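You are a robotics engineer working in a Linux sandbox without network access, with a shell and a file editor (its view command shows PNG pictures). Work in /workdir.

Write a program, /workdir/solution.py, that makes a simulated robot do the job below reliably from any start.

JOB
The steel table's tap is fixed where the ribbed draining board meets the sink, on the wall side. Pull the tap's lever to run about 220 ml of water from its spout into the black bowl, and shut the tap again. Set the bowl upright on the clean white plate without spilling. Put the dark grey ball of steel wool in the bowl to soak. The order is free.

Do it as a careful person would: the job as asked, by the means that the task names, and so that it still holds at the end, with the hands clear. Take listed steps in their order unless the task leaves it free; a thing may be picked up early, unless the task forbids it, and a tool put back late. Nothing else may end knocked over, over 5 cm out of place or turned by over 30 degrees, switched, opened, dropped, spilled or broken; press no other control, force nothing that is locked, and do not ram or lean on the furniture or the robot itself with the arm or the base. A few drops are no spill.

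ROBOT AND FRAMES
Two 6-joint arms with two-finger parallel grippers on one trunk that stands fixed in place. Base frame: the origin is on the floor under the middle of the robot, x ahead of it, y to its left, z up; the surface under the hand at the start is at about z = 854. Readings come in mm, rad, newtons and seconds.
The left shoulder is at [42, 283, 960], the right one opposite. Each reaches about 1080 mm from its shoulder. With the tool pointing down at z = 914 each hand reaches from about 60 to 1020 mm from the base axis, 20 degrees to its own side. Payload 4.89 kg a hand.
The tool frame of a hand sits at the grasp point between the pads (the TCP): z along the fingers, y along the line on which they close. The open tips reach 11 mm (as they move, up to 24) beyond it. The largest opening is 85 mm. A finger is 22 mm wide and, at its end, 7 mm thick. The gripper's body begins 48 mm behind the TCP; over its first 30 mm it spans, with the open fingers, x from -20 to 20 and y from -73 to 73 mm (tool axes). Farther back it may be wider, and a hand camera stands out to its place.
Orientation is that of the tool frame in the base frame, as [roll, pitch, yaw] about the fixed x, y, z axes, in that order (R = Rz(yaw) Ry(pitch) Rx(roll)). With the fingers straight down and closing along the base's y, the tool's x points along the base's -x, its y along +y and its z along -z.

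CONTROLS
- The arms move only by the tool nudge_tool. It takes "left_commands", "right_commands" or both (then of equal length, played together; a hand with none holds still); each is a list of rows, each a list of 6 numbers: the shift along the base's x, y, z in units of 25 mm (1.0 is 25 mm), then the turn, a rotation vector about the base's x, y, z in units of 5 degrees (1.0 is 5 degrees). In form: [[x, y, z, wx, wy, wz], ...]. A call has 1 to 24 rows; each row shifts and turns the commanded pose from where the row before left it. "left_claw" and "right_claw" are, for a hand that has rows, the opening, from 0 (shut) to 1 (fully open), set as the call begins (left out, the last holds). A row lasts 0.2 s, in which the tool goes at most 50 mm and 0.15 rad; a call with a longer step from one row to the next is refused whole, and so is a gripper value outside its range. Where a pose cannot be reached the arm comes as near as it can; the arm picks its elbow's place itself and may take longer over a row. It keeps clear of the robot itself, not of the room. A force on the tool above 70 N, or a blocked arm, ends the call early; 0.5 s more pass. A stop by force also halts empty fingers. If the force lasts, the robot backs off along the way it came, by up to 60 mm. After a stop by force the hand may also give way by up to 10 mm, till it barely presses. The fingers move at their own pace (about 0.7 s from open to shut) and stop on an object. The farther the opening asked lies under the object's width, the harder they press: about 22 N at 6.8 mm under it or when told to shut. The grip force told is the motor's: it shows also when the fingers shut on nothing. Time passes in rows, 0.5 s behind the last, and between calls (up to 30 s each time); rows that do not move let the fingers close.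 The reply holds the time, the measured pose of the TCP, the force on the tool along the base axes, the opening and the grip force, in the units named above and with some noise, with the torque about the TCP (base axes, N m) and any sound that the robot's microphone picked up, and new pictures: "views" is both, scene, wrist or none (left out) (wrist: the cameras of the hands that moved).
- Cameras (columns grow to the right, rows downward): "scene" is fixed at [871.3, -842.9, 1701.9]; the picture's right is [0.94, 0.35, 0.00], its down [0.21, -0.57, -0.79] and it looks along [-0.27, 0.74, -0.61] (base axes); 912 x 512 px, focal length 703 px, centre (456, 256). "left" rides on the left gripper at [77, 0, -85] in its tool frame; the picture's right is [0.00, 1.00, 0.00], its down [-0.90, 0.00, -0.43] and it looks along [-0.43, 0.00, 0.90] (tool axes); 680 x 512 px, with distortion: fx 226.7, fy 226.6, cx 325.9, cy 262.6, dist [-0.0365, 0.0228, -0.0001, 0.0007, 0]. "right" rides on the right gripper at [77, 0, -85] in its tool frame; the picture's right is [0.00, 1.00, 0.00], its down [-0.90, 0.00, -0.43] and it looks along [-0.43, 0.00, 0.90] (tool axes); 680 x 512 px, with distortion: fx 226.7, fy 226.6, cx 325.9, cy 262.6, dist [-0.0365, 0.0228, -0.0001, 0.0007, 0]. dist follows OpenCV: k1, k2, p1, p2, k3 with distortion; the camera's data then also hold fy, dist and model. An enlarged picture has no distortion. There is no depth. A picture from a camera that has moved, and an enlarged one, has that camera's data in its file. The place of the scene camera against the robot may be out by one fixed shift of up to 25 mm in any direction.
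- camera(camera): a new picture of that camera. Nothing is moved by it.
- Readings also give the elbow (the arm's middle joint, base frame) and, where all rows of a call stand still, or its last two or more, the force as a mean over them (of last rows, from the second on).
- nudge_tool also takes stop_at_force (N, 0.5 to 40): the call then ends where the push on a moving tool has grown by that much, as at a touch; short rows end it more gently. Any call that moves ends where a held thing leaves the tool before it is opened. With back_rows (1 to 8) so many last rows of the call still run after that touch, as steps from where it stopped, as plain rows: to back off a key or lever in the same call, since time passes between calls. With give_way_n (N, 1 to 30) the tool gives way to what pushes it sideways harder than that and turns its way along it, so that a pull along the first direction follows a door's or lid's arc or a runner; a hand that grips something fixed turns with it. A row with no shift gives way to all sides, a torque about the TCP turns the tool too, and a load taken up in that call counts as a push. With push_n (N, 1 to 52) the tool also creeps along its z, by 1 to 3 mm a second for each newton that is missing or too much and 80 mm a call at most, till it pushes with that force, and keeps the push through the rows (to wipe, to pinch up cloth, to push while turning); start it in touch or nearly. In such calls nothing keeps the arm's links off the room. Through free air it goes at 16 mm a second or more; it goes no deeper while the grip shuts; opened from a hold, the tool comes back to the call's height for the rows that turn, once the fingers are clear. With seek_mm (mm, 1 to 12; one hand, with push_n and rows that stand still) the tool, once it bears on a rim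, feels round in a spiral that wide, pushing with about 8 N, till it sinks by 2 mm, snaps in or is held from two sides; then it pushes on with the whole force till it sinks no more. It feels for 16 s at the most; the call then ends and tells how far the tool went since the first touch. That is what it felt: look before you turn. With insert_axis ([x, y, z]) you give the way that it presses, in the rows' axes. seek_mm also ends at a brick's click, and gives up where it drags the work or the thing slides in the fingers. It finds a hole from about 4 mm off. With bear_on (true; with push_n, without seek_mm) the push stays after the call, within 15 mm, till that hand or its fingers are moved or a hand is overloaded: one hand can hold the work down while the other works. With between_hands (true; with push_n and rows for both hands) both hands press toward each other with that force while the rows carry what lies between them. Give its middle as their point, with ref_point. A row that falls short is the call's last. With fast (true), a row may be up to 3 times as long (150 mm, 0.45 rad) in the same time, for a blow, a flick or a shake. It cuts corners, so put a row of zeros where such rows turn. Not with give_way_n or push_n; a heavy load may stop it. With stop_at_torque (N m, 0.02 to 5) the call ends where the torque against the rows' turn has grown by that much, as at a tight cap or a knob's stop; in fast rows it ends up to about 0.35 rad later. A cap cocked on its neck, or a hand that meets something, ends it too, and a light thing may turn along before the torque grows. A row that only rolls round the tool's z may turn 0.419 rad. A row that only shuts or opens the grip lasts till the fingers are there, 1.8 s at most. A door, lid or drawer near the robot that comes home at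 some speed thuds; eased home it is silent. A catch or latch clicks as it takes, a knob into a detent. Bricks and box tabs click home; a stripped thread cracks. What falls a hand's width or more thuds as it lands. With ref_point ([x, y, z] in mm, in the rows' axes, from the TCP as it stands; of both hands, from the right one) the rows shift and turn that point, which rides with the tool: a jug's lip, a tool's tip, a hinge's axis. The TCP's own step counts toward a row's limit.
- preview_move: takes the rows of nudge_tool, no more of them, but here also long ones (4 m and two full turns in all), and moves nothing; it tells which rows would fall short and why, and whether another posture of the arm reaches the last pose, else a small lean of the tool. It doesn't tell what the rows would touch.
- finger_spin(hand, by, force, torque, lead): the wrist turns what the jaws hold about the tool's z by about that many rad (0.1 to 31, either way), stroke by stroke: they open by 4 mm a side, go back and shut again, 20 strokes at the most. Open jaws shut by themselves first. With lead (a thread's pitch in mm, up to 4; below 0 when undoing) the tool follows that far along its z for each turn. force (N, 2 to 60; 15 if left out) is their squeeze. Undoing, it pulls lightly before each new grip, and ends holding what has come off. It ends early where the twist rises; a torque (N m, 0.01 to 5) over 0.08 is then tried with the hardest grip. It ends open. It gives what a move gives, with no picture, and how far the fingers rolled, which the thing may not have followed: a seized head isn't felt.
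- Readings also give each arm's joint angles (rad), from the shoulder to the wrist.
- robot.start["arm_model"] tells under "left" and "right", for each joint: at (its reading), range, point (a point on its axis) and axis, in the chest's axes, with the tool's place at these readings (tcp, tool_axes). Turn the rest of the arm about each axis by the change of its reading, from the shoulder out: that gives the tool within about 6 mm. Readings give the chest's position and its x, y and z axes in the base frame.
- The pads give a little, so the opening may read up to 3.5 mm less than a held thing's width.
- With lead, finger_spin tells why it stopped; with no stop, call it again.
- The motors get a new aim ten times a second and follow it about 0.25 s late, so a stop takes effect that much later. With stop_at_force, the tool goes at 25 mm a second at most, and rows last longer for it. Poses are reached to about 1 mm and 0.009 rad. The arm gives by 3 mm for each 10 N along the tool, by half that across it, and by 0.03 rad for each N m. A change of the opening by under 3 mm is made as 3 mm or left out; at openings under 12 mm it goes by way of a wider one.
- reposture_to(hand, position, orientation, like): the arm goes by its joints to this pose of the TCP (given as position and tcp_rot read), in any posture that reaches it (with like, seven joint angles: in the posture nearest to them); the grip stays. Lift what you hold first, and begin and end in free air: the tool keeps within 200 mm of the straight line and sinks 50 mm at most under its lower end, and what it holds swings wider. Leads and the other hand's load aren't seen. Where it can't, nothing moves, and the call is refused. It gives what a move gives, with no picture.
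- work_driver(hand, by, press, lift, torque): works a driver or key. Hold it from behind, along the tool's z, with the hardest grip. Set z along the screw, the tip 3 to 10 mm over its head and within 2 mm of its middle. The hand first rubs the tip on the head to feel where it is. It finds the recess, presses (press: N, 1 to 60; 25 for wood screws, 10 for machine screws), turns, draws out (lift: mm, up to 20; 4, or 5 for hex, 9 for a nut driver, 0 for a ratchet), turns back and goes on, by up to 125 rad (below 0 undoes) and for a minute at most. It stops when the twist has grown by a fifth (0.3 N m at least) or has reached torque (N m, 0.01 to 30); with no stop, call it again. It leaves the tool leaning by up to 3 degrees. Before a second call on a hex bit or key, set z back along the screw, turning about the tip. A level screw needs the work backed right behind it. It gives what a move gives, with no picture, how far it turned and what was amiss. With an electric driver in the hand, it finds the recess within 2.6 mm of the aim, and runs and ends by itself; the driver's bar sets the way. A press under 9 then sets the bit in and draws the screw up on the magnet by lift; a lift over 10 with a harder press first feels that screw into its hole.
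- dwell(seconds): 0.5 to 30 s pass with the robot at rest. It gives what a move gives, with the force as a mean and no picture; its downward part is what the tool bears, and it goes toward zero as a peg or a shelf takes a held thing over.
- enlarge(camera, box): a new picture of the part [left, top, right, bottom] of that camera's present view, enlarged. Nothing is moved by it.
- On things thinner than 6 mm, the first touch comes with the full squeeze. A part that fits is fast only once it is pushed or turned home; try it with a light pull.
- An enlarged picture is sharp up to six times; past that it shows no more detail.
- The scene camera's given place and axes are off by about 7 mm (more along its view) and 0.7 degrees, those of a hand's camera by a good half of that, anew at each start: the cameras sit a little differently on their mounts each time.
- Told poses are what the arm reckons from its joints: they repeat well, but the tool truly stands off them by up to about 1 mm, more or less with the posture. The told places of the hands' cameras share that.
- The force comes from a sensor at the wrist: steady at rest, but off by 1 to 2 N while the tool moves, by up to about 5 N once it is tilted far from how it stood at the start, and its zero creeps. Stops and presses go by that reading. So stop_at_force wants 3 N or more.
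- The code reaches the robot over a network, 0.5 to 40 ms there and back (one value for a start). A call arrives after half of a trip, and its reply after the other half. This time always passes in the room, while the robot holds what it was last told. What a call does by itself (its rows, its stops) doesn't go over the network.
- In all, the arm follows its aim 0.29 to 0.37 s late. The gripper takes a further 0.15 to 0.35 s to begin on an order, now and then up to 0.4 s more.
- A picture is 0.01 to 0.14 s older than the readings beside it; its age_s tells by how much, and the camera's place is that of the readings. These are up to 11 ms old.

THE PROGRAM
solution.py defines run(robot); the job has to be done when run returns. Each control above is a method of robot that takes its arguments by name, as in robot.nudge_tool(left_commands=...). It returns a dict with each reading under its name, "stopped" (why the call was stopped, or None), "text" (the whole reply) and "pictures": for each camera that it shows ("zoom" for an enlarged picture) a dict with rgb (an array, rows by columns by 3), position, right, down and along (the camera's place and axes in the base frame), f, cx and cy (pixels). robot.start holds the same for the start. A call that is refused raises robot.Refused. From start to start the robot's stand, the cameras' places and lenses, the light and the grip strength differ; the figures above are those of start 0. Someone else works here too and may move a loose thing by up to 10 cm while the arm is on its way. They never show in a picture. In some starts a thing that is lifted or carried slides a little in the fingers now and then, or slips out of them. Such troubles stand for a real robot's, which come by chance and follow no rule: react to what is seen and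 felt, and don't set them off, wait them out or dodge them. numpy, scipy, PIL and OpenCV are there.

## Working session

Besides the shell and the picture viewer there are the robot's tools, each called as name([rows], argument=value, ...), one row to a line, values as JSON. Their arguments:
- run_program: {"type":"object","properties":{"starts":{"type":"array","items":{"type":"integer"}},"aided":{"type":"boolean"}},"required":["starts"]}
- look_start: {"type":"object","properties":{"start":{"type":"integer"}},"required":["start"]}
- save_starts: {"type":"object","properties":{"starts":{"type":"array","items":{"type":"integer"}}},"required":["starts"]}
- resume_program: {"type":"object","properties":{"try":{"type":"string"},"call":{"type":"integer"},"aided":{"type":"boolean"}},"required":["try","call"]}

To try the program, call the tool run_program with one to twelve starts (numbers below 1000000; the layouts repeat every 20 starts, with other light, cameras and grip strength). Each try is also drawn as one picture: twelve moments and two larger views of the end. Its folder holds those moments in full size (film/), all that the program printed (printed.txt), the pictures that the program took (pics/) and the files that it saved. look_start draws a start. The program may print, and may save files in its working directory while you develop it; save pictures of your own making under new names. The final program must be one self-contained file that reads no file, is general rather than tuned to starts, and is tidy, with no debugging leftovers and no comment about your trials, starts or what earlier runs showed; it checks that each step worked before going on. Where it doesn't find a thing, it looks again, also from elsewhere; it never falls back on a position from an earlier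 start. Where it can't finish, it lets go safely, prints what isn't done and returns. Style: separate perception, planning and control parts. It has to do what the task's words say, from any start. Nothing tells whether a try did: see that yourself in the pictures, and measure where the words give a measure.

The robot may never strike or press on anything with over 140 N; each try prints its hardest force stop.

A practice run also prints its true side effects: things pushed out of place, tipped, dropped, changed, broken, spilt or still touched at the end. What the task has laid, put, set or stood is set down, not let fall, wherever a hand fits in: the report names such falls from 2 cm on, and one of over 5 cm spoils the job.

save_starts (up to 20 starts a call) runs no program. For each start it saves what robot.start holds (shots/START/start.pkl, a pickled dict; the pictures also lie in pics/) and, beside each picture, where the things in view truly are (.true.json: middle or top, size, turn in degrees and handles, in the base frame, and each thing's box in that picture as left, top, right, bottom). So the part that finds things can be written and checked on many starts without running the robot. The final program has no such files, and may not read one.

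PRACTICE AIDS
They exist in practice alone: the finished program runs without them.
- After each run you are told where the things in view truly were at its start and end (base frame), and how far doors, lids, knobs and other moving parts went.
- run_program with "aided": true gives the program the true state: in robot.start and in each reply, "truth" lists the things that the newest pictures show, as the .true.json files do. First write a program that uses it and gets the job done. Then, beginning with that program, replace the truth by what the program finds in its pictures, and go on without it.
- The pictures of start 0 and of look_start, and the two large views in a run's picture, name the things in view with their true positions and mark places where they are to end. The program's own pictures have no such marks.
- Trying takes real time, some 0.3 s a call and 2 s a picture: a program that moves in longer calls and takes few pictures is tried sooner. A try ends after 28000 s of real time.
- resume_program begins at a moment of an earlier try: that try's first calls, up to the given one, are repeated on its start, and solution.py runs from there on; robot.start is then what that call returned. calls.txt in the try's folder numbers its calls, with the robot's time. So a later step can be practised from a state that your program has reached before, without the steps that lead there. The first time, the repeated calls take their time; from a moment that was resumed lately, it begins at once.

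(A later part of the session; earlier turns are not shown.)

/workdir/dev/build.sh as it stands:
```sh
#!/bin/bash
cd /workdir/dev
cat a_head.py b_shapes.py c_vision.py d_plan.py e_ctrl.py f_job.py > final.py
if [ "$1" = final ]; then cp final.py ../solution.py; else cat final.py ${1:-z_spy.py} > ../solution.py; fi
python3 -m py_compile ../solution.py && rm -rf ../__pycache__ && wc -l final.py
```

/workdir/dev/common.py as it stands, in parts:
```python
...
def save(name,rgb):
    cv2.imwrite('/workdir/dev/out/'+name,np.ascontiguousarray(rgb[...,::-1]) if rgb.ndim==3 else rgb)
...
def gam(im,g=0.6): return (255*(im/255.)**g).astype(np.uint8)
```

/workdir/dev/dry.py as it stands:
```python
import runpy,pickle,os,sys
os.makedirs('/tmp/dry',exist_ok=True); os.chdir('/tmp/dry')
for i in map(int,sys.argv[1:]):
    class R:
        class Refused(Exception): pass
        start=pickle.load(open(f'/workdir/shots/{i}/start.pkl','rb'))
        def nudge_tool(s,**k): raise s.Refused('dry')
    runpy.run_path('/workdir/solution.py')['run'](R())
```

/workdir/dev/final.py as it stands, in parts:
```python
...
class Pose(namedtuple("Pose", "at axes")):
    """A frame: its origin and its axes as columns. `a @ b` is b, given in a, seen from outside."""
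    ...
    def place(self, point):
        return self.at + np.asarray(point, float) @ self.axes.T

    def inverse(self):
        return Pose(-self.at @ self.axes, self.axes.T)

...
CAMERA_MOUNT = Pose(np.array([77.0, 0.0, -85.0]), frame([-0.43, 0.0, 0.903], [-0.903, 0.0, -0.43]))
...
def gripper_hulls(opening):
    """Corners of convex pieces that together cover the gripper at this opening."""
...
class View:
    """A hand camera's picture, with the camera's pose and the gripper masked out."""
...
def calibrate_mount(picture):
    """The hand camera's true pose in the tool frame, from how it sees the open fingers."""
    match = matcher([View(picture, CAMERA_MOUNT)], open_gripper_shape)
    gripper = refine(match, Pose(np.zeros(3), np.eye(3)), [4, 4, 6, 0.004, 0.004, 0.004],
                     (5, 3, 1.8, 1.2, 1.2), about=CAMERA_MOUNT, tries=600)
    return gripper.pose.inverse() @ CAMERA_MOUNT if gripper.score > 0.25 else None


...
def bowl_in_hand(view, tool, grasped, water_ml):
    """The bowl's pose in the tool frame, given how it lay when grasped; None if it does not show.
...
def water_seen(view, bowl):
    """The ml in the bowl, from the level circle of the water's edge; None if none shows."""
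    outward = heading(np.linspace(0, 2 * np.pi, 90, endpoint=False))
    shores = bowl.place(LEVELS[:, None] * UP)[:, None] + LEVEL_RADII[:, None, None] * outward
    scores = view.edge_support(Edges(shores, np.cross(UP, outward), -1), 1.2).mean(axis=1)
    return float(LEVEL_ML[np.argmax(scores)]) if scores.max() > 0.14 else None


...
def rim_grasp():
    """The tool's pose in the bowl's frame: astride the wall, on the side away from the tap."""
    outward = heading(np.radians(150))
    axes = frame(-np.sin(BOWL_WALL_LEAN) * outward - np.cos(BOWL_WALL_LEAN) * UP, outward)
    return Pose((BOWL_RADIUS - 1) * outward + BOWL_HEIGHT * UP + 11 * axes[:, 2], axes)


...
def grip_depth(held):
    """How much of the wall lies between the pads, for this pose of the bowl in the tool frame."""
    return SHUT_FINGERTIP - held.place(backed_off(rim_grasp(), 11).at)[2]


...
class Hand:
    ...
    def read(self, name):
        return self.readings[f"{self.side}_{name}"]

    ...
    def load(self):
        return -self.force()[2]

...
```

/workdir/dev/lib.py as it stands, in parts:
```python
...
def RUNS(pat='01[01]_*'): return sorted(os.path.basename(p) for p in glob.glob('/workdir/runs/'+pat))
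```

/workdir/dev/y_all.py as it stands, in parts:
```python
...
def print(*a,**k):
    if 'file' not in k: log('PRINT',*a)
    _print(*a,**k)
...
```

run_program(starts=[20,21,22,23,24,25,26,27,28,29,30,31])

```text
start 20: the program ran to its end; ended at 219 s after 163 calls; force stops 0; side effects: none; picture: runs/016_start20/film.png
truly, at the start (base frame, mm): plastic bowl middle [560.0, 50.0, 887.0], turned -90.0 degrees; side plate middle [690.0, -90.0, 864.0], turned -90.0 degrees; steel scourer middle [470.0, -140.0, 871.0], turned -90.0 degrees; spray spout middle [721.0, 219.0, 1171.0], turned to -0.0 degrees (shut 0.0, open 75.0); spray button middle [634.0, 287.0, 1018.0], slid to -0.0 (shut 0.0, open 3.0); paint flake middle [479.0, -62.0, 856.0], turned -69.0 degrees; paint flake middle [542.0, -66.0, 861.0], turned -16.0 degrees; tap lever middle [755.0, 136.0, 949.0], turned to -0.0 degrees (shut 0.0, open 24.0); plastic scraper middle [564.0, -272.0, 864.0], turned -74.0 degrees
truly, at the end (base frame, mm): plastic bowl middle [688.0, -94.0, 893.0], turned -88.0 degrees; side plate middle [690.0, -90.0, 864.0], turned -90.0 degrees; steel scourer middle [683.0, -93.0, 901.0], turned -91.0 degrees; small ladle middle [613.0, -305.0, 883.0], turned -72.0 degrees; plastic scraper middle [564.0, -272.0, 864.0], turned -74.0 degrees; spray button middle [634.0, 287.0, 1018.0], slid to -0.0 (shut 0.0, open 3.0); large ladle middle [674.0, -327.0, 891.0], turned -72.0 degrees; spray head middle [880.0, -285.0, 1013.0], turned -90.0 degrees; spray trigger middle [880.0, -305.0, 1121.0], turned to -0.0 degrees (shut 0.0, open 20.0); spray bottle middle [880.0, -274.0, 983.0], turned -90.0 degrees; spray spout middle [721.0, 219.0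, 1171.0], turned to -0.0 degrees (shut 0.0, open 75.0); paint flake middle [542.0, -66.0, 861.0], turned -16.0 degrees; paint flake middle [479.0, -62.0, 856.0], turned -69.0 degrees; paint flake middle [481.0, 32.0, 853.0], turned -94.0 degrees; tap lever middle [755.0, 136.0, 949.0], turned to -0.0 degrees (shut 0.0, open 24.0)
truly, parts that move: spray spout turns from 0 (shut) to 75 (open) degrees: -0 at the start, -0 to -0 on the way, -0 at the end; spray button slides from 0 (shut) to 3 (open) mm: -0 at the start, -0 to -0 on the way, -0 at the end; tap lever turns from 0 (shut) to 24 (open) degrees: -0 at the start, -0 to 6.9 on the way, -0 at the end; spray trigger turns from 0 (shut) to 20 (open) degrees: -0 at the start, -0 to -0 on the way, -0 at the end
Done.

start 21: the program ran to its end; ended at 224 s after 165 calls; force stops 0; side effects: none; picture: runs/016_start21/film.png
truly, at the start (base frame, mm): plastic bowl middle [710.0, -100.0, 887.0], turned -90.0 degrees; side plate middle [840.0, -240.0, 864.0], turned -90.0 degrees; steel scourer middle [620.0, -290.0, 871.0], turned -90.0 degrees; spray button middle [784.0, 137.0, 1018.0], slid to -0.0 (shut 0.0, open 3.0); paint flake middle [629.0, -212.0, 856.0], turned -69.0 degrees; spray spout middle [871.0, 69.0, 1171.0], turned to -0.0 degrees (shut 0.0, open 75.0); paint flake middle [692.0, -216.0, 861.0], turned -16.0 degrees; plastic scraper middle [714.0, -422.0, 864.0], turned -74.0 degrees
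truly, at the end (base frame, mm): plastic bowl middle [837.0, -241.0, 893.0], turned -87.0 degrees; side plate middle [840.0, -240.0, 864.0], turned -90.0 degrees; steel scourer middle [833.0, -242.0, 900.0], turned -91.0 degrees; small ladle middle [763.0, -455.0, 883.0], turned -72.0 degrees; plastic scraper middle [714.0, -422.0, 864.0], turned -74.0 degrees; spray button middle [784.0, 137.0, 1018.0], slid to -0.0 (shut 0.0, open 3.0); large ladle middle [824.0, -477.0, 891.0], turned -72.0 degrees; spray head middle [1030.0, -435.0, 1013.0], turned -90.0 degrees; spray bottle middle [1030.0, -424.0, 983.0], turned -90.0 degrees; spray spout middle [871.0, 69.0, 1171.0], turned to -0.0 degrees (shut 0.0, open 75.0); paint flake middle [692.0, -216.0, 861.0], turned -16.0 degrees; paint flake middle [629.0, -212.0, 856.0], turned -69.0 degrees; paint flake middle [631.0, -118.0, 853.0], turned -94.0 degrees; tap lever middle [905.0, -14.0, 949.0], turned to -0.0 degrees (shut 0.0, open 24.0)
truly, parts that move: spray button slides from 0 (shut) to 3 (open) mm: -0 at the start, -0 to -0 on the way, -0 at the end; spray spout turns from 0 (shut) to 75 (open) degrees: -0 at the start, -0 to -0 on the way, -0 at the end; tap lever turns from 0 (shut) to 24 (open) degrees: -0 at the start, -0 to 7.1 on the way, -0 at the end; spray trigger turns from 0 (shut) to 20 (open) degrees: -0 at the start, -0 to -0 on the way, -0 at the end
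Done.

start 22: the program ran to its end; ended at 218 s after 169 calls; force stops 0; side effects: none; picture: runs/016_start22/film.png
truly, at the start (base frame, mm): plastic bowl middle [560.0, -150.0, 887.0], turned -90.0 degrees; side plate middle [690.0, -290.0, 864.0], turned -90.0 degrees; steel scourer middle [470.0, -340.0, 871.0], turned -90.0 degrees; spray button middle [634.0, 87.0, 1018.0], slid to -0.0 (shut 0.0, open 3.0); spray spout middle [721.0, 19.0, 1171.0], turned to -0.0 degrees (shut 0.0, open 75.0); paint flake middle [375.0, 45.0, 851.0], turned -30.0 degrees; plastic scraper middle [564.0, -471.0, 864.0], turned -74.0 degrees; paint flake middle [542.0, -266.0, 861.0], turned -16.0 degrees; paint flake middle [479.0, -262.0, 856.0], turned -69.0 degrees; small ladle middle [613.0, -505.0, 883.0], turned -72.0 degrees; paint flake middle [481.0, -168.0, 853.0], turned -94.0 degrees; tap lever middle [755.0, -64.0, 949.0], turned to -0.0 degrees (shut 0.0, open 24.0); spray head middle [880.0, -485.0, 1013.0], turned -90.0 degrees; large ladle middle [674.0, -527.0, 891.0], turned -72.0 degrees; spray trigger middle [880.0, -505.0, 1121.0], turned to -0.0 degrees (shut 0.0, open 20.0); spray bottle middle [880.0, -474.0, 983.0], turned -90.0 degrees
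truly, at the end (base frame, mm): plastic bowl middle [688.0, -290.0, 893.0], turned -87.0 degrees; side plate middle [690.0, -290.0, 864.0], turned -90.0 degrees; steel scourer middle [685.0, -290.0, 900.0], turned -92.0 degrees; small ladle middle [613.0, -505.0, 883.0], turned -72.0 degrees; plastic scraper middle [564.0, -471.0, 864.0], turned -74.0 degrees; spray button middle [634.0, 87.0, 1018.0], slid to -0.0 (shut 0.0, open 3.0); large ladle middle [674.0, -527.0, 891.0], turned -72.0 degrees; spray head middle [880.0, -485.0, 1013.0], turned -90.0 degrees; spray trigger middle [880.0, -505.0, 1121.0], turned to -0.0 degrees (shut 0.0, open 20.0); spray bottle middle [880.0, -474.0, 983.0], turned -90.0 degrees; spray spout middle [721.0, 19.0, 1171.0], turned to -0.0 degrees (shut 0.0, open 75.0); paint flake middle [542.0, -266.0, 861.0], turned -16.0 degrees; paint flake middle [479.0, -262.0, 856.0], turned -69.0 degrees; paint flake middle [481.0, -168.0, 853.0], turned -94.0 degrees; tap lever middle [755.0, -64.0, 949.0], turned to -0.0 degrees (shut 0.0, open 24.0)
truly, parts that move: spray button slides from 0 (shut) to 3 (open) mm: -0 at the start, -0 to -0 on the way, -0 at the end; spray spout turns from 0 (shut) to 75 (open) degrees: -0 at the start, -0 to -0 on the way, -0 at the end; tap lever turns from 0 (shut) to 24 (open) degrees: -0 at the start, -0 to 6.7 on the way, -0 at the end; spray trigger turns from 0 (shut) to 20 (open) degrees: -0 at the start, -0 to -0 on the way, -0 at the end
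Done.

start 23: the program ran to its end; ended at 218 s after 165 calls; force stops 0; side effects: none; picture: runs/016_start23/film.png
truly, at the start (base frame, mm): plastic bowl middle [610.0, -150.0, 887.0], turned -90.0 degrees; side plate middle [740.0, -290.0, 864.0], turned -90.0 degrees; steel scourer middle [520.0, -340.0, 871.0], turned -90.0 degrees; spray button middle [684.0, 87.0, 1018.0], slid to -0.0 (shut 0.0, open 3.0); spray spout middle [771.0, 19.0, 1171.0], turned to -0.0 degrees (shut 0.0, open 75.0); plastic scraper middle [614.0, -471.0, 864.0], turned -74.0 degrees; small ladle middle [663.0, -505.0, 883.0], turned -72.0 degrees; paint flake middle [425.0, 45.0, 851.0], turned -30.0 degrees; spray head middle [930.0, -485.0, 1013.0], turned -90.0 degrees; spray trigger middle [930.0, -505.0, 1121.0], turned to -0.0 degrees (shut 0.0, open 20.0); large ladle middle [724.0, -527.0, 891.0], turned -72.0 degrees; paint flake middle [592.0, -266.0, 861.0], turned -16.0 degrees; paint flake middle [529.0, -262.0, 856.0], turned -69.0 degrees; spray bottle middle [930.0, -474.0, 983.0], turned -90.0 degrees
truly, at the end (base frame, mm): plastic bowl middle [738.0, -292.0, 893.0], turned -87.0 degrees; side plate middle [740.0, -290.0, 864.0], turned -90.0 degrees; steel scourer middle [736.0, -295.0, 901.0], turned -90.0 degrees; small ladle middle [663.0, -505.0, 883.0], turned -72.0 degrees; plastic scraper middle [614.0, -471.0, 864.0], turned -74.0 degrees; spray button middle [684.0, 87.0, 1018.0], slid to -0.0 (shut 0.0, open 3.0); large ladle middle [724.0, -527.0, 891.0], turned -72.0 degrees; spray head middle [930.0, -485.0, 1013.0], turned -90.0 degrees; spray trigger middle [930.0, -505.0, 1121.0], turned to -0.0 degrees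 (shut 0.0, open 20.0); spray bottle middle [930.0, -474.0, 983.0], turned -90.0 degrees; spray spout middle [771.0, 19.0, 1171.0], turned to -0.0 degrees (shut 0.0, open 75.0); paint flake middle [592.0, -266.0, 861.0], turned -16.0 degrees; paint flake middle [529.0, -262.0, 856.0], turned -69.0 degrees; paint flake middle [531.0, -168.0, 853.0], turned -94.0 degrees; tap lever middle [805.0, -64.0, 949.0], turned to 0.0 degrees (shut 0.0, open 24.0)
truly, parts that move: spray button slides from 0 (shut) to 3 (open) mm: -0 at the start, -0 to -0 on the way, -0 at the end; spray spout turns from 0 (shut) to 75 (open) degrees: -0 at the start, -0 to -0 on the way, -0 at the end; spray trigger turns from 0 (shut) to 20 (open) degrees: -0 at the start, -0 to -0 on the way, -0 at the end; tap lever turns from 0 (shut) to 24 (open) degrees: -0 at the start, -0 to 6.5 on the way, 0 at the end
Done.

start 24: the program ran to its end; ended at 222 s after 166 calls; force stops 0; side effects: none; picture: runs/016_start24/film.png
truly, at the start (base frame, mm): plastic bowl middle [610.0, -100.0, 887.0], turned -90.0 degrees; side plate middle [740.0, -240.0, 864.0], turned -90.0 degrees; steel scourer middle [520.0, -290.0, 871.0], turned -90.0 degrees; spray button middle [684.0, 137.0, 1018.0], slid to -0.0 (shut 0.0, open 3.0); spray spout middle [771.0, 69.0, 1171.0], turned to -0.0 degrees (shut 0.0, open 75.0); paint flake middle [529.0, -212.0, 856.0], turned -69.0 degrees; plastic scraper middle [614.0, -421.0, 864.0], turned -74.0 degrees; paint flake middle [592.0, -216.0, 861.0], turned -16.0 degrees
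truly, at the end (base frame, mm): plastic bowl middle [738.0, -242.0, 893.0], turned -87.0 degrees; side plate middle [740.0, -240.0, 864.0], turned -90.0 degrees; steel scourer middle [734.0, -244.0, 900.0], turned -93.0 degrees; small ladle middle [663.0, -455.0, 883.0], turned -72.0 degrees; plastic scraper middle [614.0, -421.0, 864.0], turned -74.0 degrees; spray button middle [684.0, 137.0, 1018.0], slid to -0.0 (shut 0.0, open 3.0); large ladle middle [724.0, -477.0, 891.0], turned -72.0 degrees; spray head middle [930.0, -435.0, 1013.0], turned -90.0 degrees; spray trigger middle [930.0, -455.0, 1121.0], turned to -0.0 degrees (shut 0.0, open 20.0); spray bottle middle [930.0, -424.0, 983.0], turned -90.0 degrees; spray spout middle [771.0, 69.0, 1171.0], turned to -0.0 degrees (shut 0.0, open 75.0); paint flake middle [592.0, -216.0, 861.0], turned -16.0 degrees; paint flake middle [529.0, -212.0, 856.0], turned -69.0 degrees; paint flake middle [531.0, -118.0, 853.0], turned -94.0 degrees; tap lever middle [805.0, -14.0, 949.0], turned to 0.0 degrees (shut 0.0, open 24.0)
truly, parts that move: spray button slides from 0 (shut) to 3 (open) mm: -0 at the start, -0 to -0 on the way, -0 at the end; spray spout turns from 0 (shut) to 75 (open) degrees: -0 at the start, -0 to -0 on the way, -0 at the end; tap lever turns from 0 (shut) to 24 (open) degrees: -0 at the start, -0 to 6.7 on the way, 0 at the end; spray trigger turns from 0 (shut) to 20 (open) degrees: -0 at the start, -0 to -0 on the way, -0 at the end
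Done.

start 25: the program ran to its end; ended at 227 s after 170 calls; force stops 0; side effects: none; picture: runs/016_start25/film.png
truly, at the start (base frame, mm): plastic bowl middle [660.0, -50.0, 887.0], turned -90.0 degrees; side plate middle [790.0, -190.0, 864.0], turned -90.0 degrees; steel scourer middle [570.0, -240.0, 871.0], turned -90.0 degrees; plastic scraper middle [664.0, -372.0, 864.0], turned -74.0 degrees; paint flake middle [579.0, -162.0, 856.0], turned -69.0 degrees; spray button middle [734.0, 187.0, 1018.0], slid to -0.0 (shut 0.0, open 3.0); paint flake middle [642.0, -166.0, 861.0], turned -16.0 degrees; spray spout middle [821.0, 119.0, 1171.0], turned to -0.0 degrees (shut 0.0, open 75.0); small ladle middle [713.0, -405.0, 883.0], turned -72.0 degrees; paint flake middle [581.0, -68.0, 853.0], turned -94.0 degrees; large ladle middle [774.0, -427.0, 891.0], turned -72.0 degrees; spray head middle [980.0, -385.0, 1013.0], turned -90.0 degrees
truly, at the end (base frame, mm): plastic bowl middle [789.0, -192.0, 893.0], turned -87.0 degrees; side plate middle [790.0, -190.0, 864.0], turned -90.0 degrees; steel scourer middle [790.0, -193.0, 898.0], turned -91.0 degrees; small ladle middle [713.0, -405.0, 883.0], turned -72.0 degrees; plastic scraper middle [664.0, -372.0, 864.0], turned -74.0 degrees; spray button middle [734.0, 187.0, 1018.0], slid to -0.0 (shut 0.0, open 3.0); large ladle middle [774.0, -427.0, 891.0], turned -72.0 degrees; spray head middle [980.0, -385.0, 1013.0], turned -90.0 degrees; spray bottle middle [980.0, -374.0, 983.0], turned -90.0 degrees; spray spout middle [821.0, 119.0, 1171.0], turned to -0.0 degrees (shut 0.0, open 75.0); paint flake middle [642.0, -166.0, 861.0], turned -16.0 degrees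; paint flake middle [579.0, -162.0, 856.0], turned -69.0 degrees; paint flake middle [581.0, -68.0, 853.0], turned -94.0 degrees; tap lever middle [855.0, 36.0, 949.0], turned to 0.0 degrees (shut 0.0, open 24.0)
truly, parts that move: spray button slides from 0 (shut) to 3 (open) mm: -0 at the start, -0 to -0 on the way, -0 at the end; spray spout turns from 0 (shut) to 75 (open) degrees: -0 at the start, -0 to -0 on the way, -0 at the end; tap lever turns from 0 (shut) to 24 (open) degrees: -0 at the start, -0 to 6.3 on the way, 0 at the end; spray trigger turns from 0 (shut) to 20 (open) degrees: -0 at the start, -0 to -0 on the way, -0 at the end
Done.

start 26: the program ran to its end; ended at 224 s after 167 calls; force stops 0; side effects: none; picture: runs/016_start26/film.png
truly, at the start (base frame, mm): plastic bowl middle [610.0, 0.0, 887.0], turned -90.0 degrees; side plate middle [740.0, -140.0, 864.0], turned -90.0 degrees; steel scourer middle [520.0, -190.0, 871.0], turned -90.0 degrees; spray button middle [684.0, 237.0, 1018.0], slid to -0.0 (shut 0.0, open 3.0); spray spout middle [771.0, 169.0, 1171.0], turned to -0.0 degrees (shut 0.0, open 75.0); paint flake middle [529.0, -112.0, 856.0], turned -69.0 degrees; paint flake middle [592.0, -116.0, 861.0], turned -16.0 degrees; plastic scraper middle [614.0, -322.0, 864.0], turned -74.0 degrees; paint flake middle [425.0, 195.0, 851.0], turned -30.0 degrees; paint flake middle [531.0, -18.0, 853.0], turned -94.0 degrees; small ladle middle [663.0, -355.0, 883.0], turned -72.0 degrees; large ladle middle [724.0, -377.0, 891.0], turned -72.0 degrees; tap lever middle [805.0, 86.0, 949.0], turned to -0.0 degrees (shut 0.0, open 24.0); spray head middle [930.0, -335.0, 1013.0], turned -90.0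 degrees
truly, at the end (base frame, mm): plastic bowl middle [737.0, -141.0, 893.0], turned -87.0 degrees; side plate middle [740.0, -140.0, 864.0], turned -90.0 degrees; steel scourer middle [735.0, -141.0, 901.0], turned -91.0 degrees; small ladle middle [663.0, -355.0, 883.0], turned -72.0 degrees; plastic scraper middle [614.0, -322.0, 864.0], turned -74.0 degrees; spray button middle [684.0, 237.0, 1018.0], slid to -0.0 (shut 0.0, open 3.0); large ladle middle [724.0, -377.0, 891.0], turned -72.0 degrees; spray head middle [930.0, -335.0, 1013.0], turned -90.0 degrees; spray bottle middle [930.0, -324.0, 983.0], turned -90.0 degrees; spray spout middle [771.0, 169.0, 1171.0], turned to -0.0 degrees (shut 0.0, open 75.0); paint flake middle [592.0, -116.0, 861.0], turned -16.0 degrees; paint flake middle [529.0, -112.0, 856.0], turned -69.0 degrees; paint flake middle [531.0, -18.0, 853.0], turned -94.0 degrees; tap lever middle [805.0, 86.0, 949.0], turned to 0.1 degrees (shut 0.0, open 24.0)
truly, parts that move: spray button slides from 0 (shut) to 3 (open) mm: -0 at the start, -0 to -0 on the way, -0 at the end; spray spout turns from 0 (shut) to 75 (open) degrees: -0 at the start, -0 to -0 on the way, -0 at the end; tap lever turns from 0 (shut) to 24 (open) degrees: -0 at the start, -0 to 6.2 on the way, 0.1 at the end; spray trigger turns from 0 (shut) to 20 (open) degrees: -0 at the start, -0 to -0 on the way, -0 at the end
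Done.

start 27: the program ran to its end; ended at 222 s after 169 calls; force stops 0; side effects: none; picture: runs/016_start27/film.png
truly, at the start (base frame, mm): plastic bowl middle [660.0, -100.0, 887.0], turned -90.0 degrees; side plate middle [790.0, -240.0, 864.0], turned -90.0 degrees; steel scourer middle [570.0, -290.0, 871.0], turned -90.0 degrees; paint flake middle [579.0, -212.0, 856.0], turned -69.0 degrees; paint flake middle [642.0, -216.0, 861.0], turned -16.0 degrees; plastic scraper middle [664.0, -422.0, 864.0], turned -74.0 degrees; spray button middle [734.0, 137.0, 1018.0], slid to -0.0 (shut 0.0, open 3.0); paint flake middle [581.0, -118.0, 853.0], turned -94.0 degrees; small ladle middle [713.0, -455.0, 883.0], turned -72.0 degrees; paint flake middle [475.0, 95.0, 851.0], turned -30.0 degrees; spray spout middle [821.0, 69.0, 1171.0], turned to -0.0 degrees (shut 0.0, open 75.0); large ladle middle [774.0, -477.0, 891.0], turned -72.0 degrees; spray head middle [980.0, -435.0, 1013.0], turned -90.0 degrees
truly, at the end (base frame, mm): plastic bowl middle [788.0, -240.0, 893.0], turned -89.0 degrees; side plate middle [790.0, -240.0, 864.0], turned -90.0 degrees; steel scourer middle [788.0, -241.0, 901.0], turned -91.0 degrees; small ladle middle [713.0, -455.0, 883.0], turned -72.0 degrees; plastic scraper middle [664.0, -422.0, 864.0], turned -74.0 degrees; spray button middle [734.0, 137.0, 1018.0], slid to -0.0 (shut 0.0, open 3.0); large ladle middle [774.0, -477.0, 891.0], turned -72.0 degrees; spray head middle [980.0, -435.0, 1013.0], turned -90.0 degrees; spray bottle middle [980.0, -424.0, 983.0], turned -90.0 degrees; spray spout middle [821.0, 69.0, 1171.0], turned to -0.0 degrees (shut 0.0, open 75.0); paint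 flake middle [642.0, -216.0, 861.0], turned -16.0 degrees; paint flake middle [579.0, -212.0, 856.0], turned -69.0 degrees; paint flake middle [581.0, -118.0, 853.0], turned -94.0 degrees; tap lever middle [855.0, -14.0, 949.0], turned to -0.0 degrees (shut 0.0, open 24.0)
truly, parts that move: spray button slides from 0 (shut) to 3 (open) mm: -0 at the start, -0 to -0 on the way, -0 at the end; spray spout turns from 0 (shut) to 75 (open) degrees: -0 at the start, -0 to -0 on the way, -0 at the end; spray trigger turns from 0 (shut) to 20 (open) degrees: -0 at the start, -0 to -0 on the way, -0 at the end; tap lever turns from 0 (shut) to 24 (open) degrees: -0 at the start, -0 to 5.9 on the way, -0 at the end
Done.

start 28: the program ran to its end; ended at 222 s after 165 calls; force stops 0; side effects: none; picture: runs/016_start28/film.png
truly, at the start (base frame, mm): plastic bowl middle [560.0, 50.0, 887.0], turned -90.0 degrees; side plate middle [690.0, -90.0, 864.0], turned -90.0 degrees; steel scourer middle [470.0, -140.0, 871.0], turned -90.0 degrees; spray button middle [634.0, 287.0, 1018.0], slid to -0.0 (shut 0.0, open 3.0); spray spout middle [721.0, 219.0, 1171.0], turned to -0.0 degrees (shut 0.0, open 75.0); plastic scraper middle [564.0, -272.0, 864.0], turned -74.0 degrees; tap lever middle [755.0, 136.0, 949.0], turned to -0.0 degrees (shut 0.0, open 24.0); small ladle middle [613.0, -305.0, 883.0], turned -72.0 degrees; paint flake middle [542.0, -66.0, 861.0], turned -16.0 degrees; paint flake middle [375.0, 245.0, 851.0], turned -30.0 degrees; paint flake middle [479.0, -62.0, 856.0], turned -69.0 degrees; spray head middle [880.0, -285.0, 1013.0], turned -90.0 degrees; large ladle middle [674.0, -327.0, 891.0], turned -72.0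 degrees; paint flake middle [481.0, 32.0, 853.0], turned -94.0 degrees; paint flake middle [790.0, 117.0, 852.0], turned -58.0 degrees; spray bottle middle [880.0, -274.0, 983.0], turned -90.0 degrees
truly, at the end (base frame, mm): plastic bowl middle [691.0, -85.0, 893.0], turned -87.0 degrees; side plate middle [690.0, -90.0, 864.0], turned -90.0 degrees; steel scourer middle [687.0, -86.0, 902.0], turned -91.0 degrees; small ladle middle [613.0, -305.0, 883.0], turned -72.0 degrees; plastic scraper middle [564.0, -272.0, 864.0], turned -74.0 degrees; spray button middle [634.0, 287.0, 1018.0], slid to -0.0 (shut 0.0, open 3.0); large ladle middle [674.0, -327.0, 891.0], turned -72.0 degrees; spray head middle [880.0, -285.0, 1013.0], turned -90.0 degrees; spray bottle middle [880.0, -274.0, 983.0], turned -90.0 degrees; spray spout middle [721.0, 219.0, 1171.0], turned to -0.0 degrees (shut 0.0, open 75.0); paint flake middle [542.0, -66.0, 861.0], turned -16.0 degrees; paint flake middle [479.0, -62.0, 856.0], turned -69.0 degrees; paint flake middle [481.0, 32.0, 853.0], turned -94.0 degrees; tap lever middle [755.0, 136.0, 949.0], turned to -0.0 degrees (shut 0.0, open 24.0)
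truly, parts that move: spray button slides from 0 (shut) to 3 (open) mm: -0 at the start, -0 to -0 on the way, -0 at the end; spray spout turns from 0 (shut) to 75 (open) degrees: -0 at the start, -0 to -0 on the way, -0 at the end; tap lever turns from 0 (shut) to 24 (open) degrees: -0 at the start, -0 to 7.3 on the way, -0 at the end; spray trigger turns from 0 (shut) to 20 (open) degrees: -0 at the start, -0 to -0 on the way, -0 at the end
Done.

start 29: the program ran to its end; ended at 220 s after 165 calls; force stops 0; side effects: none; picture: runs/016_start29/film.png
truly, at the start (base frame, mm): plastic bowl middle [710.0, -100.0, 887.0], turned -90.0 degrees; side plate middle [840.0, -240.0, 864.0], turned -90.0 degrees; steel scourer middle [620.0, -290.0, 871.0], turned -90.0 degrees; paint flake middle [629.0, -212.0, 856.0], turned -69.0 degrees; paint flake middle [692.0, -216.0, 861.0], turned -16.0 degrees; plastic scraper middle [714.0, -422.0, 864.0], turned -74.0 degrees; small ladle middle [763.0, -455.0, 883.0], turned -72.0 degrees
truly, at the end (base frame, mm): plastic bowl middle [838.0, -241.0, 893.0], turned -89.0 degrees; side plate middle [840.0, -240.0, 864.0], turned -90.0 degrees; steel scourer middle [836.0, -242.0, 899.0], turned -91.0 degrees; small ladle middle [763.0, -455.0, 883.0], turned -72.0 degrees; plastic scraper middle [714.0, -422.0, 864.0], turned -74.0 degrees; spray button middle [784.0, 137.0, 1018.0], slid to -0.0 (shut 0.0, open 3.0); large ladle middle [824.0, -477.0, 891.0], turned -72.0 degrees; spray head middle [1030.0, -435.0, 1013.0], turned -90.0 degrees; spray trigger middle [1030.0, -455.0, 1121.0], turned to -0.0 degrees (shut 0.0, open 20.0); spray bottle middle [1030.0, -424.0, 983.0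], turned -90.0 degrees; spray spout middle [871.0, 69.0, 1171.0], turned to -0.0 degrees (shut 0.0, open 75.0); paint flake middle [692.0, -216.0, 861.0], turned -16.0 degrees; paint flake middle [629.0, -212.0, 856.0], turned -69.0 degrees; paint flake middle [631.0, -118.0, 853.0], turned -94.0 degrees; tap lever middle [905.0, -14.0, 949.0], turned to -0.0 degrees (shut 0.0, open 24.0)
truly, parts that move: spray button slides from 0 (shut) to 3 (open) mm: -0 at the start, -0 to -0 on the way, -0 at the end; spray spout turns from 0 (shut) to 75 (open) degrees: -0 at the start, -0 to -0 on the way, -0 at the end; tap lever turns from 0 (shut) to 24 (open) degrees: -0 at the start, -0 to 6.9 on the way, -0 at the end; spray trigger turns from 0 (shut) to 20 (open) degrees: -0 at the start, -0 to -0 on the way, -0 at the end
Done.

start 30: the program ran to its end; ended at 220 s after 163 calls; force stops 0; side effects: none; picture: runs/016_start30/film.png
truly, at the start (base frame, mm): plastic bowl middle [560.0, -150.0, 887.0], turned -90.0 degrees; side plate middle [690.0, -290.0, 864.0], turned -90.0 degrees; steel scourer middle [470.0, -340.0, 871.0], turned -90.0 degrees; spray button middle [634.0, 87.0, 1018.0], slid to -0.0 (shut 0.0, open 3.0); spray spout middle [721.0, 19.0, 1171.0], turned to -0.0 degrees (shut 0.0, open 75.0); paint flake middle [375.0, 45.0, 851.0], turned -30.0 degrees; plastic scraper middle [564.0, -471.0, 864.0], turned -74.0 degrees; small ladle middle [613.0, -505.0, 883.0], turned -72.0 degrees; spray head middle [880.0, -485.0, 1013.0], turned -90.0 degrees; tap lever middle [755.0, -64.0, 949.0], turned to -0.0 degrees (shut 0.0, open 24.0); paint flake middle [542.0, -266.0, 861.0], turned -16.0 degrees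; paint flake middle [481.0, -168.0, 853.0], turned -94.0 degrees; paint flake middle [479.0, -262.0, 856.0], turned -69.0 degrees; large ladle middle [674.0, -527.0, 891.0], turned -72.0 degrees; spray bottle middle [880.0, -474.0, 983.0], turned -90.0 degrees
truly, at the end (base frame, mm): plastic bowl middle [690.0, -291.0, 893.0], turned -88.0 degrees; side plate middle [690.0, -290.0, 864.0], turned -90.0 degrees; steel scourer middle [686.0, -291.0, 901.0], turned -92.0 degrees; small ladle middle [613.0, -505.0, 883.0], turned -72.0 degrees; plastic scraper middle [564.0, -471.0, 864.0], turned -74.0 degrees; spray button middle [634.0, 87.0, 1018.0], slid to -0.0 (shut 0.0, open 3.0); large ladle middle [674.0, -527.0, 891.0], turned -72.0 degrees; spray head middle [880.0, -485.0, 1013.0], turned -90.0 degrees; spray bottle middle [880.0, -474.0, 983.0], turned -90.0 degrees; spray spout middle [721.0, 19.0, 1171.0], turned to -0.0 degrees (shut 0.0, open 75.0); paint flake middle [542.0, -266.0, 861.0], turned -16.0 degrees; paint flake middle [479.0, -262.0, 856.0], turned -69.0 degrees; paint flake middle [481.0, -168.0, 853.0], turned -94.0 degrees; tap lever middle [755.0, -64.0, 949.0], turned to 0.0 degrees (shut 0.0, open 24.0)
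truly, parts that move: spray button slides from 0 (shut) to 3 (open) mm: -0 at the start, -0 to -0 on the way, -0 at the end; spray spout turns from 0 (shut) to 75 (open) degrees: -0 at the start, -0 to -0 on the way, -0 at the end; tap lever turns from 0 (shut) to 24 (open) degrees: -0 at the start, -0 to 6.6 on the way, 0 at the end; spray trigger turns from 0 (shut) to 20 (open) degrees: -0 at the start, -0 to -0 on the way, -0 at the end
Done.

start 31: the program ran to its end; ended at 216 s after 165 calls; force stops 0; side effects: none; picture: runs/016_start31/film.png
truly, at the start (base frame, mm): plastic bowl middle [610.0, -150.0, 887.0], turned -90.0 degrees; side plate middle [740.0, -290.0, 864.0], turned -90.0 degrees; steel scourer middle [520.0, -340.0, 871.0], turned -90.0 degrees; spray button middle [684.0, 87.0, 1018.0], slid to -0.0 (shut 0.0, open 3.0); plastic scraper middle [614.0, -472.0, 864.0], turned -74.0 degrees; spray spout middle [771.0, 19.0, 1171.0], turned to -0.0 degrees (shut 0.0, open 75.0); small ladle middle [663.0, -505.0, 883.0], turned -72.0 degrees; paint flake middle [592.0, -266.0, 861.0], turned -16.0 degrees; paint flake middle [529.0, -262.0, 856.0], turned -69.0 degrees; spray head middle [930.0, -485.0, 1013.0], turned -90.0 degrees; large ladle middle [724.0, -527.0, 891.0], turned -72.0 degrees; spray trigger middle [930.0, -505.0, 1121.0], turned to -0.0 degrees (shut 0.0, open 20.0); paint flake middle [425.0, 45.0, 851.0], turned -30.0 degrees; paint flake middle [531.0, -168.0, 853.0], turned -94.0 degrees; spray bottle middle [930.0, -474.0, 983.0], turned -90.0 degrees; tap lever middle [805.0, -64.0, 949.0], turned to -0.0 degrees (shut 0.0, open 24.0)
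truly, at the end (base frame, mm): plastic bowl middle [738.0, -292.0, 893.0], turned -88.0 degrees; side plate middle [740.0, -290.0, 864.0], turned -90.0 degrees; steel scourer middle [735.0, -292.0, 901.0], turned -92.0 degrees; small ladle middle [663.0, -505.0, 883.0], turned -72.0 degrees; plastic scraper middle [614.0, -472.0, 864.0], turned -74.0 degrees; spray button middle [684.0, 87.0, 1018.0], slid to -0.0 (shut 0.0, open 3.0); large ladle middle [724.0, -527.0, 891.0], turned -72.0 degrees; spray head middle [930.0, -485.0, 1013.0], turned -90.0 degrees; spray trigger middle [930.0, -505.0, 1121.0], turned to -0.0 degrees (shut 0.0, open 20.0); spray bottle middle [930.0, -474.0, 983.0], turned -90.0 degrees; spray spout middle [771.0, 19.0, 1171.0], turned to -0.0 degrees (shut 0.0, open 75.0); paint flake middle [592.0, -266.0, 861.0], turned -16.0 degrees; paint flake middle [529.0, -262.0, 856.0], turned -69.0 degrees; paint flake middle [531.0, -168.0, 853.0], turned -94.0 degrees; tap lever middle [805.0, -64.0, 949.0], turned to 0.0 degrees (shut 0.0, open 24.0)
truly, parts that move: spray button slides from 0 (shut) to 3 (open) mm: -0 at the start, -0 to -0 on the way, -0 at the end; spray spout turns from 0 (shut) to 75 (open) degrees: -0 at the start, -0 to -0 on the way, -0 at the end; spray trigger turns from 0 (shut) to 20 (open) degrees: -0 at the start, -0 to -0 on the way, -0 at the end; tap lever turns from 0 (shut) to 24 (open) degrees: -0 at the start, -0 to 6.9 on the way, 0 at the end
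Done.
```

View /workdir/runs/016_start25/film.png

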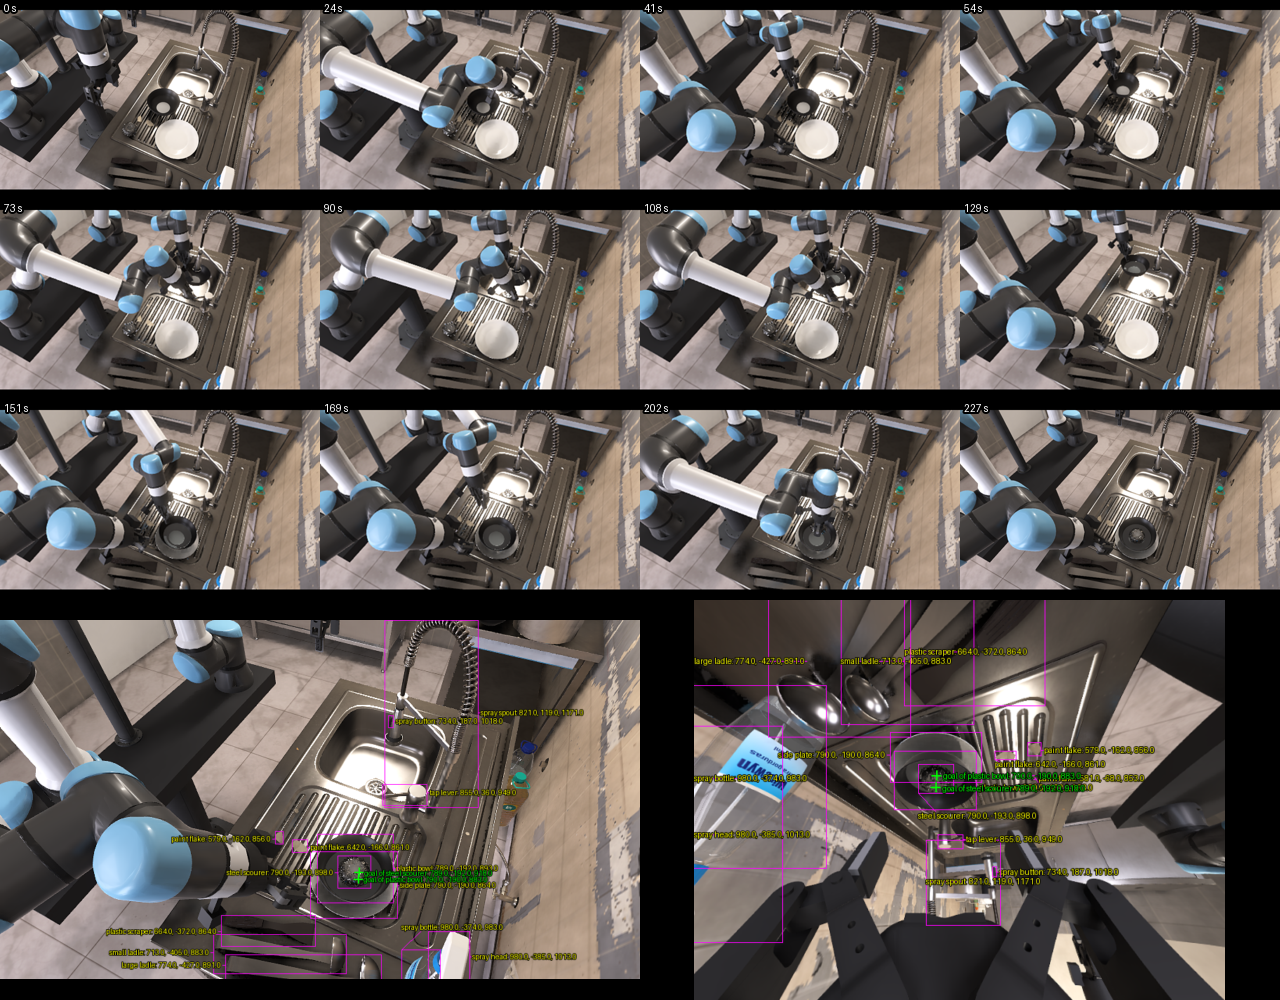

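```bash
cd /workdir/runs/016_start25 && ls . film; ls pics | wc -l; ls pics | tail -6; sed -n 68,100p calls.txt | cut -c1-220; cat pics/$(ls pics | grep json | tail -1); cat ../../dev/lib.py
```

```text
.:
calls.txt
film
film.png
pics
printed.txt
solution.py

film:
00_0s.png
01_24s.png
02_41s.png
03_54s.png
04_73s.png
05_90s.png
06_108s.png
07_129s.png
08_151s.png
09_169s.png
10_202s.png
11_227s.png
120
193_right.json
193_right.png
195_right.json
195_right.png
197_right.json
197_right.png
68 92.9 s nudge_tool
69 94.0 s dwell
70 95.0 s dwell
71 96.0 s dwell
72 97.0 s dwell
73 98.0 s dwell
74 98.1 s camera
75 99.6 s dwell
76 99.6 s camera
77 100.7 s dwell
78 101.9 s nudge_tool
79 102.9 s nudge_tool
80 103.9 s dwell
81 105.0 s dwell
82 106.0 s dwell
83 107.0 s dwell
84 108.0 s dwell
85 108.1 s camera
86 109.5 s dwell
87 109.6 s camera
88 112.3 s nudge_tool
89 114.5 s nudge_tool
90 117.6 s nudge_tool
91 118.6 s dwell
92 119.7 s dwell
93 120.7 s dwell
94 121.7 s dwell
95 122.7 s dwell
96 124.6 s nudge_tool
97 124.6 s camera
98 126.9 s nudge_tool
99 127.0 s camera
100 128.6 s nudge_tool
{"position": [714.3, -193.4, 1114.3], "right": [-0.002, 1.0, -0.0055], "down": [0.9023, 0.0043, 0.4312], "along": [0.4312, -0.0042, -0.9022], "f": 226.7, "cx": 325.9, "cy": 262.6, "fy": 226.6, "dist": [-0.0365, 0.0228, -0.0001, 0.0007, 0], "model": "radial", "age_s": 0.042}import sys,time,pickle
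from common import *
for f in ('a_head','b_shapes','c_vision'): exec(open('/workdir/dev/%s.py'%f).read())
def tool(rd,h): return Pose(np.array(rd[h+'_position']),Rotation.from_euler('xyz',rd[h+'_tcp_rot']).as_matrix())
_m={}
def mount(i,h):
    if (i,h) not in _m: _m[i,h]=calibrate_mount(load(i)[0]['pictures'][h]).pose
    return _m[i,h]
def old(i,name,h):
    d=pickle.load(open(f'/workdir/runs/005_start{i}/{name}.pkl','rb')); t=tool(d['rd'],h)
    v=View(d['pic'],t@mount(i,h),[t.place(x) for x in gripper_hulls(d['rd'][h+'_opening'])]); v.truth=d['truth']; v.tool=t; v.rd=d['rd']; return v
def draw(v,shape=None,pose=None,s=1,mask=False,blur=1.2,im=None):
    if im is None: im=cv2.resize(gam(v.picture['rgb'],.7),None,fx=s,fy=s,interpolation=cv2.INTER_CUBIC)
    if mask: im[cv2.resize(v.clear,None,fx=s,fy=s)<.5,2]=160
    if shape is not None:
        e=shape(pose.inverse().place(v.camera.at)[None]); L=Edges(pose.place(e.points),e.tangents@pose.axes.T,e.polarity)
        for uv,q in zip(v.project(L.points)[0],v.edge_support(L,blur)[0]): dots(im,uv,(0,255,0) if q>.2 else (255,0,0),s,1)
    return im
def foot(v,n):
    t=v.truth[n]; return np.array(t['centre'])-UP*t['size'][2]/2
import glob,os
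exec(open('/workdir/dev/d_plan.py').read())
def V(run,n):
    d=pickle.load(open(f'/workdir/runs/{run}/v{n:03d}.pkl','rb')); h=d['side']; t=tool(d['rd'],h)
    pic=d['pic']; pic['rgb']=cv2.imdecode(pic['rgb'],1)
    v=View(pic,t@Pose(*d['mount']),[t.place(x) for x in gripper_hulls(d['rd'][h+'_opening'])]); v.truth=d['truth']; v.tool=t; v.rd=d['rd']; v.side=h; return v
def true_tap(v):
    return Pose(np.array(v.truth['spray spout']['pivot'])-[802,134,940]+[759.7,139.1,854],np.eye(3))
def RUNS(pat='01[01]_*'): return sorted(os.path.basename(p) for p in glob.glob('/workdir/runs/'+pat))
```

```bash
cd /workdir/dev && cat > x3.py <<'E'
from lib import *
import json
from PIL import Image
def pic(path):
    j=json.load(open(path[:-4]+'.json')); j['rgb']=np.array(Image.open(path).convert('RGB'))
    cam=Pose(np.array(j['position']),Rotation.from_matrix(np.column_stack([j['right'],j['down'],j['along']])).as_matrix())
    return j,cam
tiles=[];R=[]
for run in RUNS(sys.argv[1]):
    d=f'/workdir/runs/{run}/'
    L=sorted(glob.glob(d+'pics/*_left.png'))
    # first picture of the program: mount calibration
    mount=None
    for p in L[:3]:
        j,cam=pic(p); mount=calibrate_mount(j) or mount
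    res=[]
    for p in L[-7:]:
        j,cam=pic(p); t=cam@CAMERA_MOUNT.inverse()
        v=View(j,t@mount,[t.place(x) for x in gripper_hulls(2.8)])
        h=bowl_in_hand(v,t,rim_grasp().inverse(),220)
        if h is not None:
            res.append((water_seen(v,t@h) or np.nan,grip_depth(h))); last=(v,t@h)
    res=np.array(res)
    calls=open(d+'calls.txt').read().split('\n')
    print(run,'level',res[:,0].round(),'median',np.nanmedian(res[:,0]).round(),'depth',res[-1,1].round(),'dwells',sum('dwell' in c for c in calls)); R.append(np.nanmedian(res[:,0]))
    j,cam=pic(sorted(glob.glob(d+'pics/*_right.png'))[-1])
    im=gam(j['rgb'],.7)[140:380,206:446].copy(); cv2.putText(im,run[4:],(4,16),0,.55,(255,255,0),2); tiles.append(im)
print(np.mean(R),np.std(R))
while len(tiles)%6: tiles.append(tiles[0]*0)
Image.fromarray(np.vstack([np.hstack(tiles[i:i+6]) for i in range(0,len(tiles),6)])).save('out/x3.png')
E
python3 x3.py '016_*'
```

```text
016_start20 level [233. 233. 233. 220. 223. 223. 226.] median 226.0 depth 23.0 dwells 32
016_start21 level [229. 236. 226. 229. 229. 229. 229.] median 229.0 depth 33.0 dwells 34
016_start22 level [223. 223. 229. 223. 226. 226. 226.] median 226.0 depth 27.0 dwells 35
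016_start23 level [226. 253. 233. 229. 233. 229. 229.] median 229.0 depth 17.0 dwells 34
016_start24 level [213. 213. 216.  nan 216. 220. 220.] median 216.0 depth 27.0 dwells 31
016_start25 level [210. 182. 185.  nan  nan  nan  nan] median 185.0 depth 25.0 dwells 38
016_start26 level [229. 229. 229. 233. 233. 236. 236.] median 233.0 depth 25.0 dwells 35
016_start27 level [233. 223. 236. 220. 233. 233. 216.] median 233.0 depth 37.0 dwells 36
016_start28 level [243. 226. 259. 239. 236. 249. 239.] median 239.0 depth 19.0 dwells 34
016_start29 level [210. 204. 210. 210. 204. 207. 210.] median 210.0 depth 31.0 dwells 34
016_start30 level [236. 229. 223. 229. 216. 220. 229.] median 229.0 depth 31.0 dwells 33
016_start31 level [236. 236. 249. 226. 243. 243. 243.] median 243.0 depth 36.0 dwells 34
224.9243192399556 14.579393965177857
```

View /workdir/dev/out/x3.png

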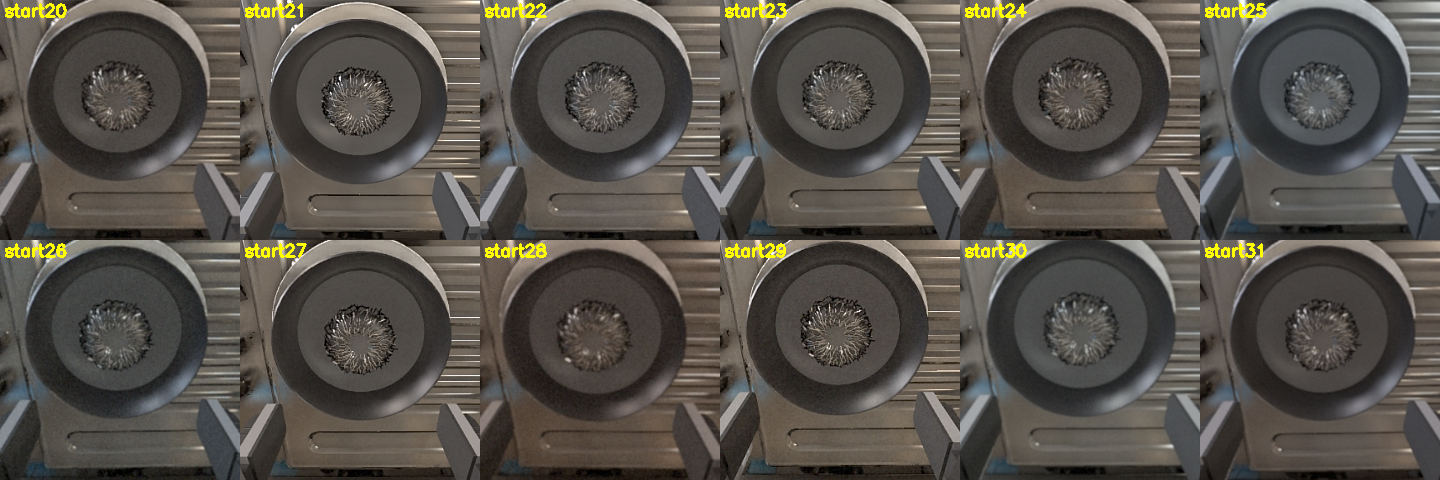

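```bash
cd /workdir/dev && cp final.py out/final_v1.py && ./build.sh && python3 dry.py 0
```

```text
1029 final.py
Mishap: a move of the left hand was refused: dry.
Not done: running the water into the bowl; setting the bowl on the plate; putting the steel wool in the bowl.
```

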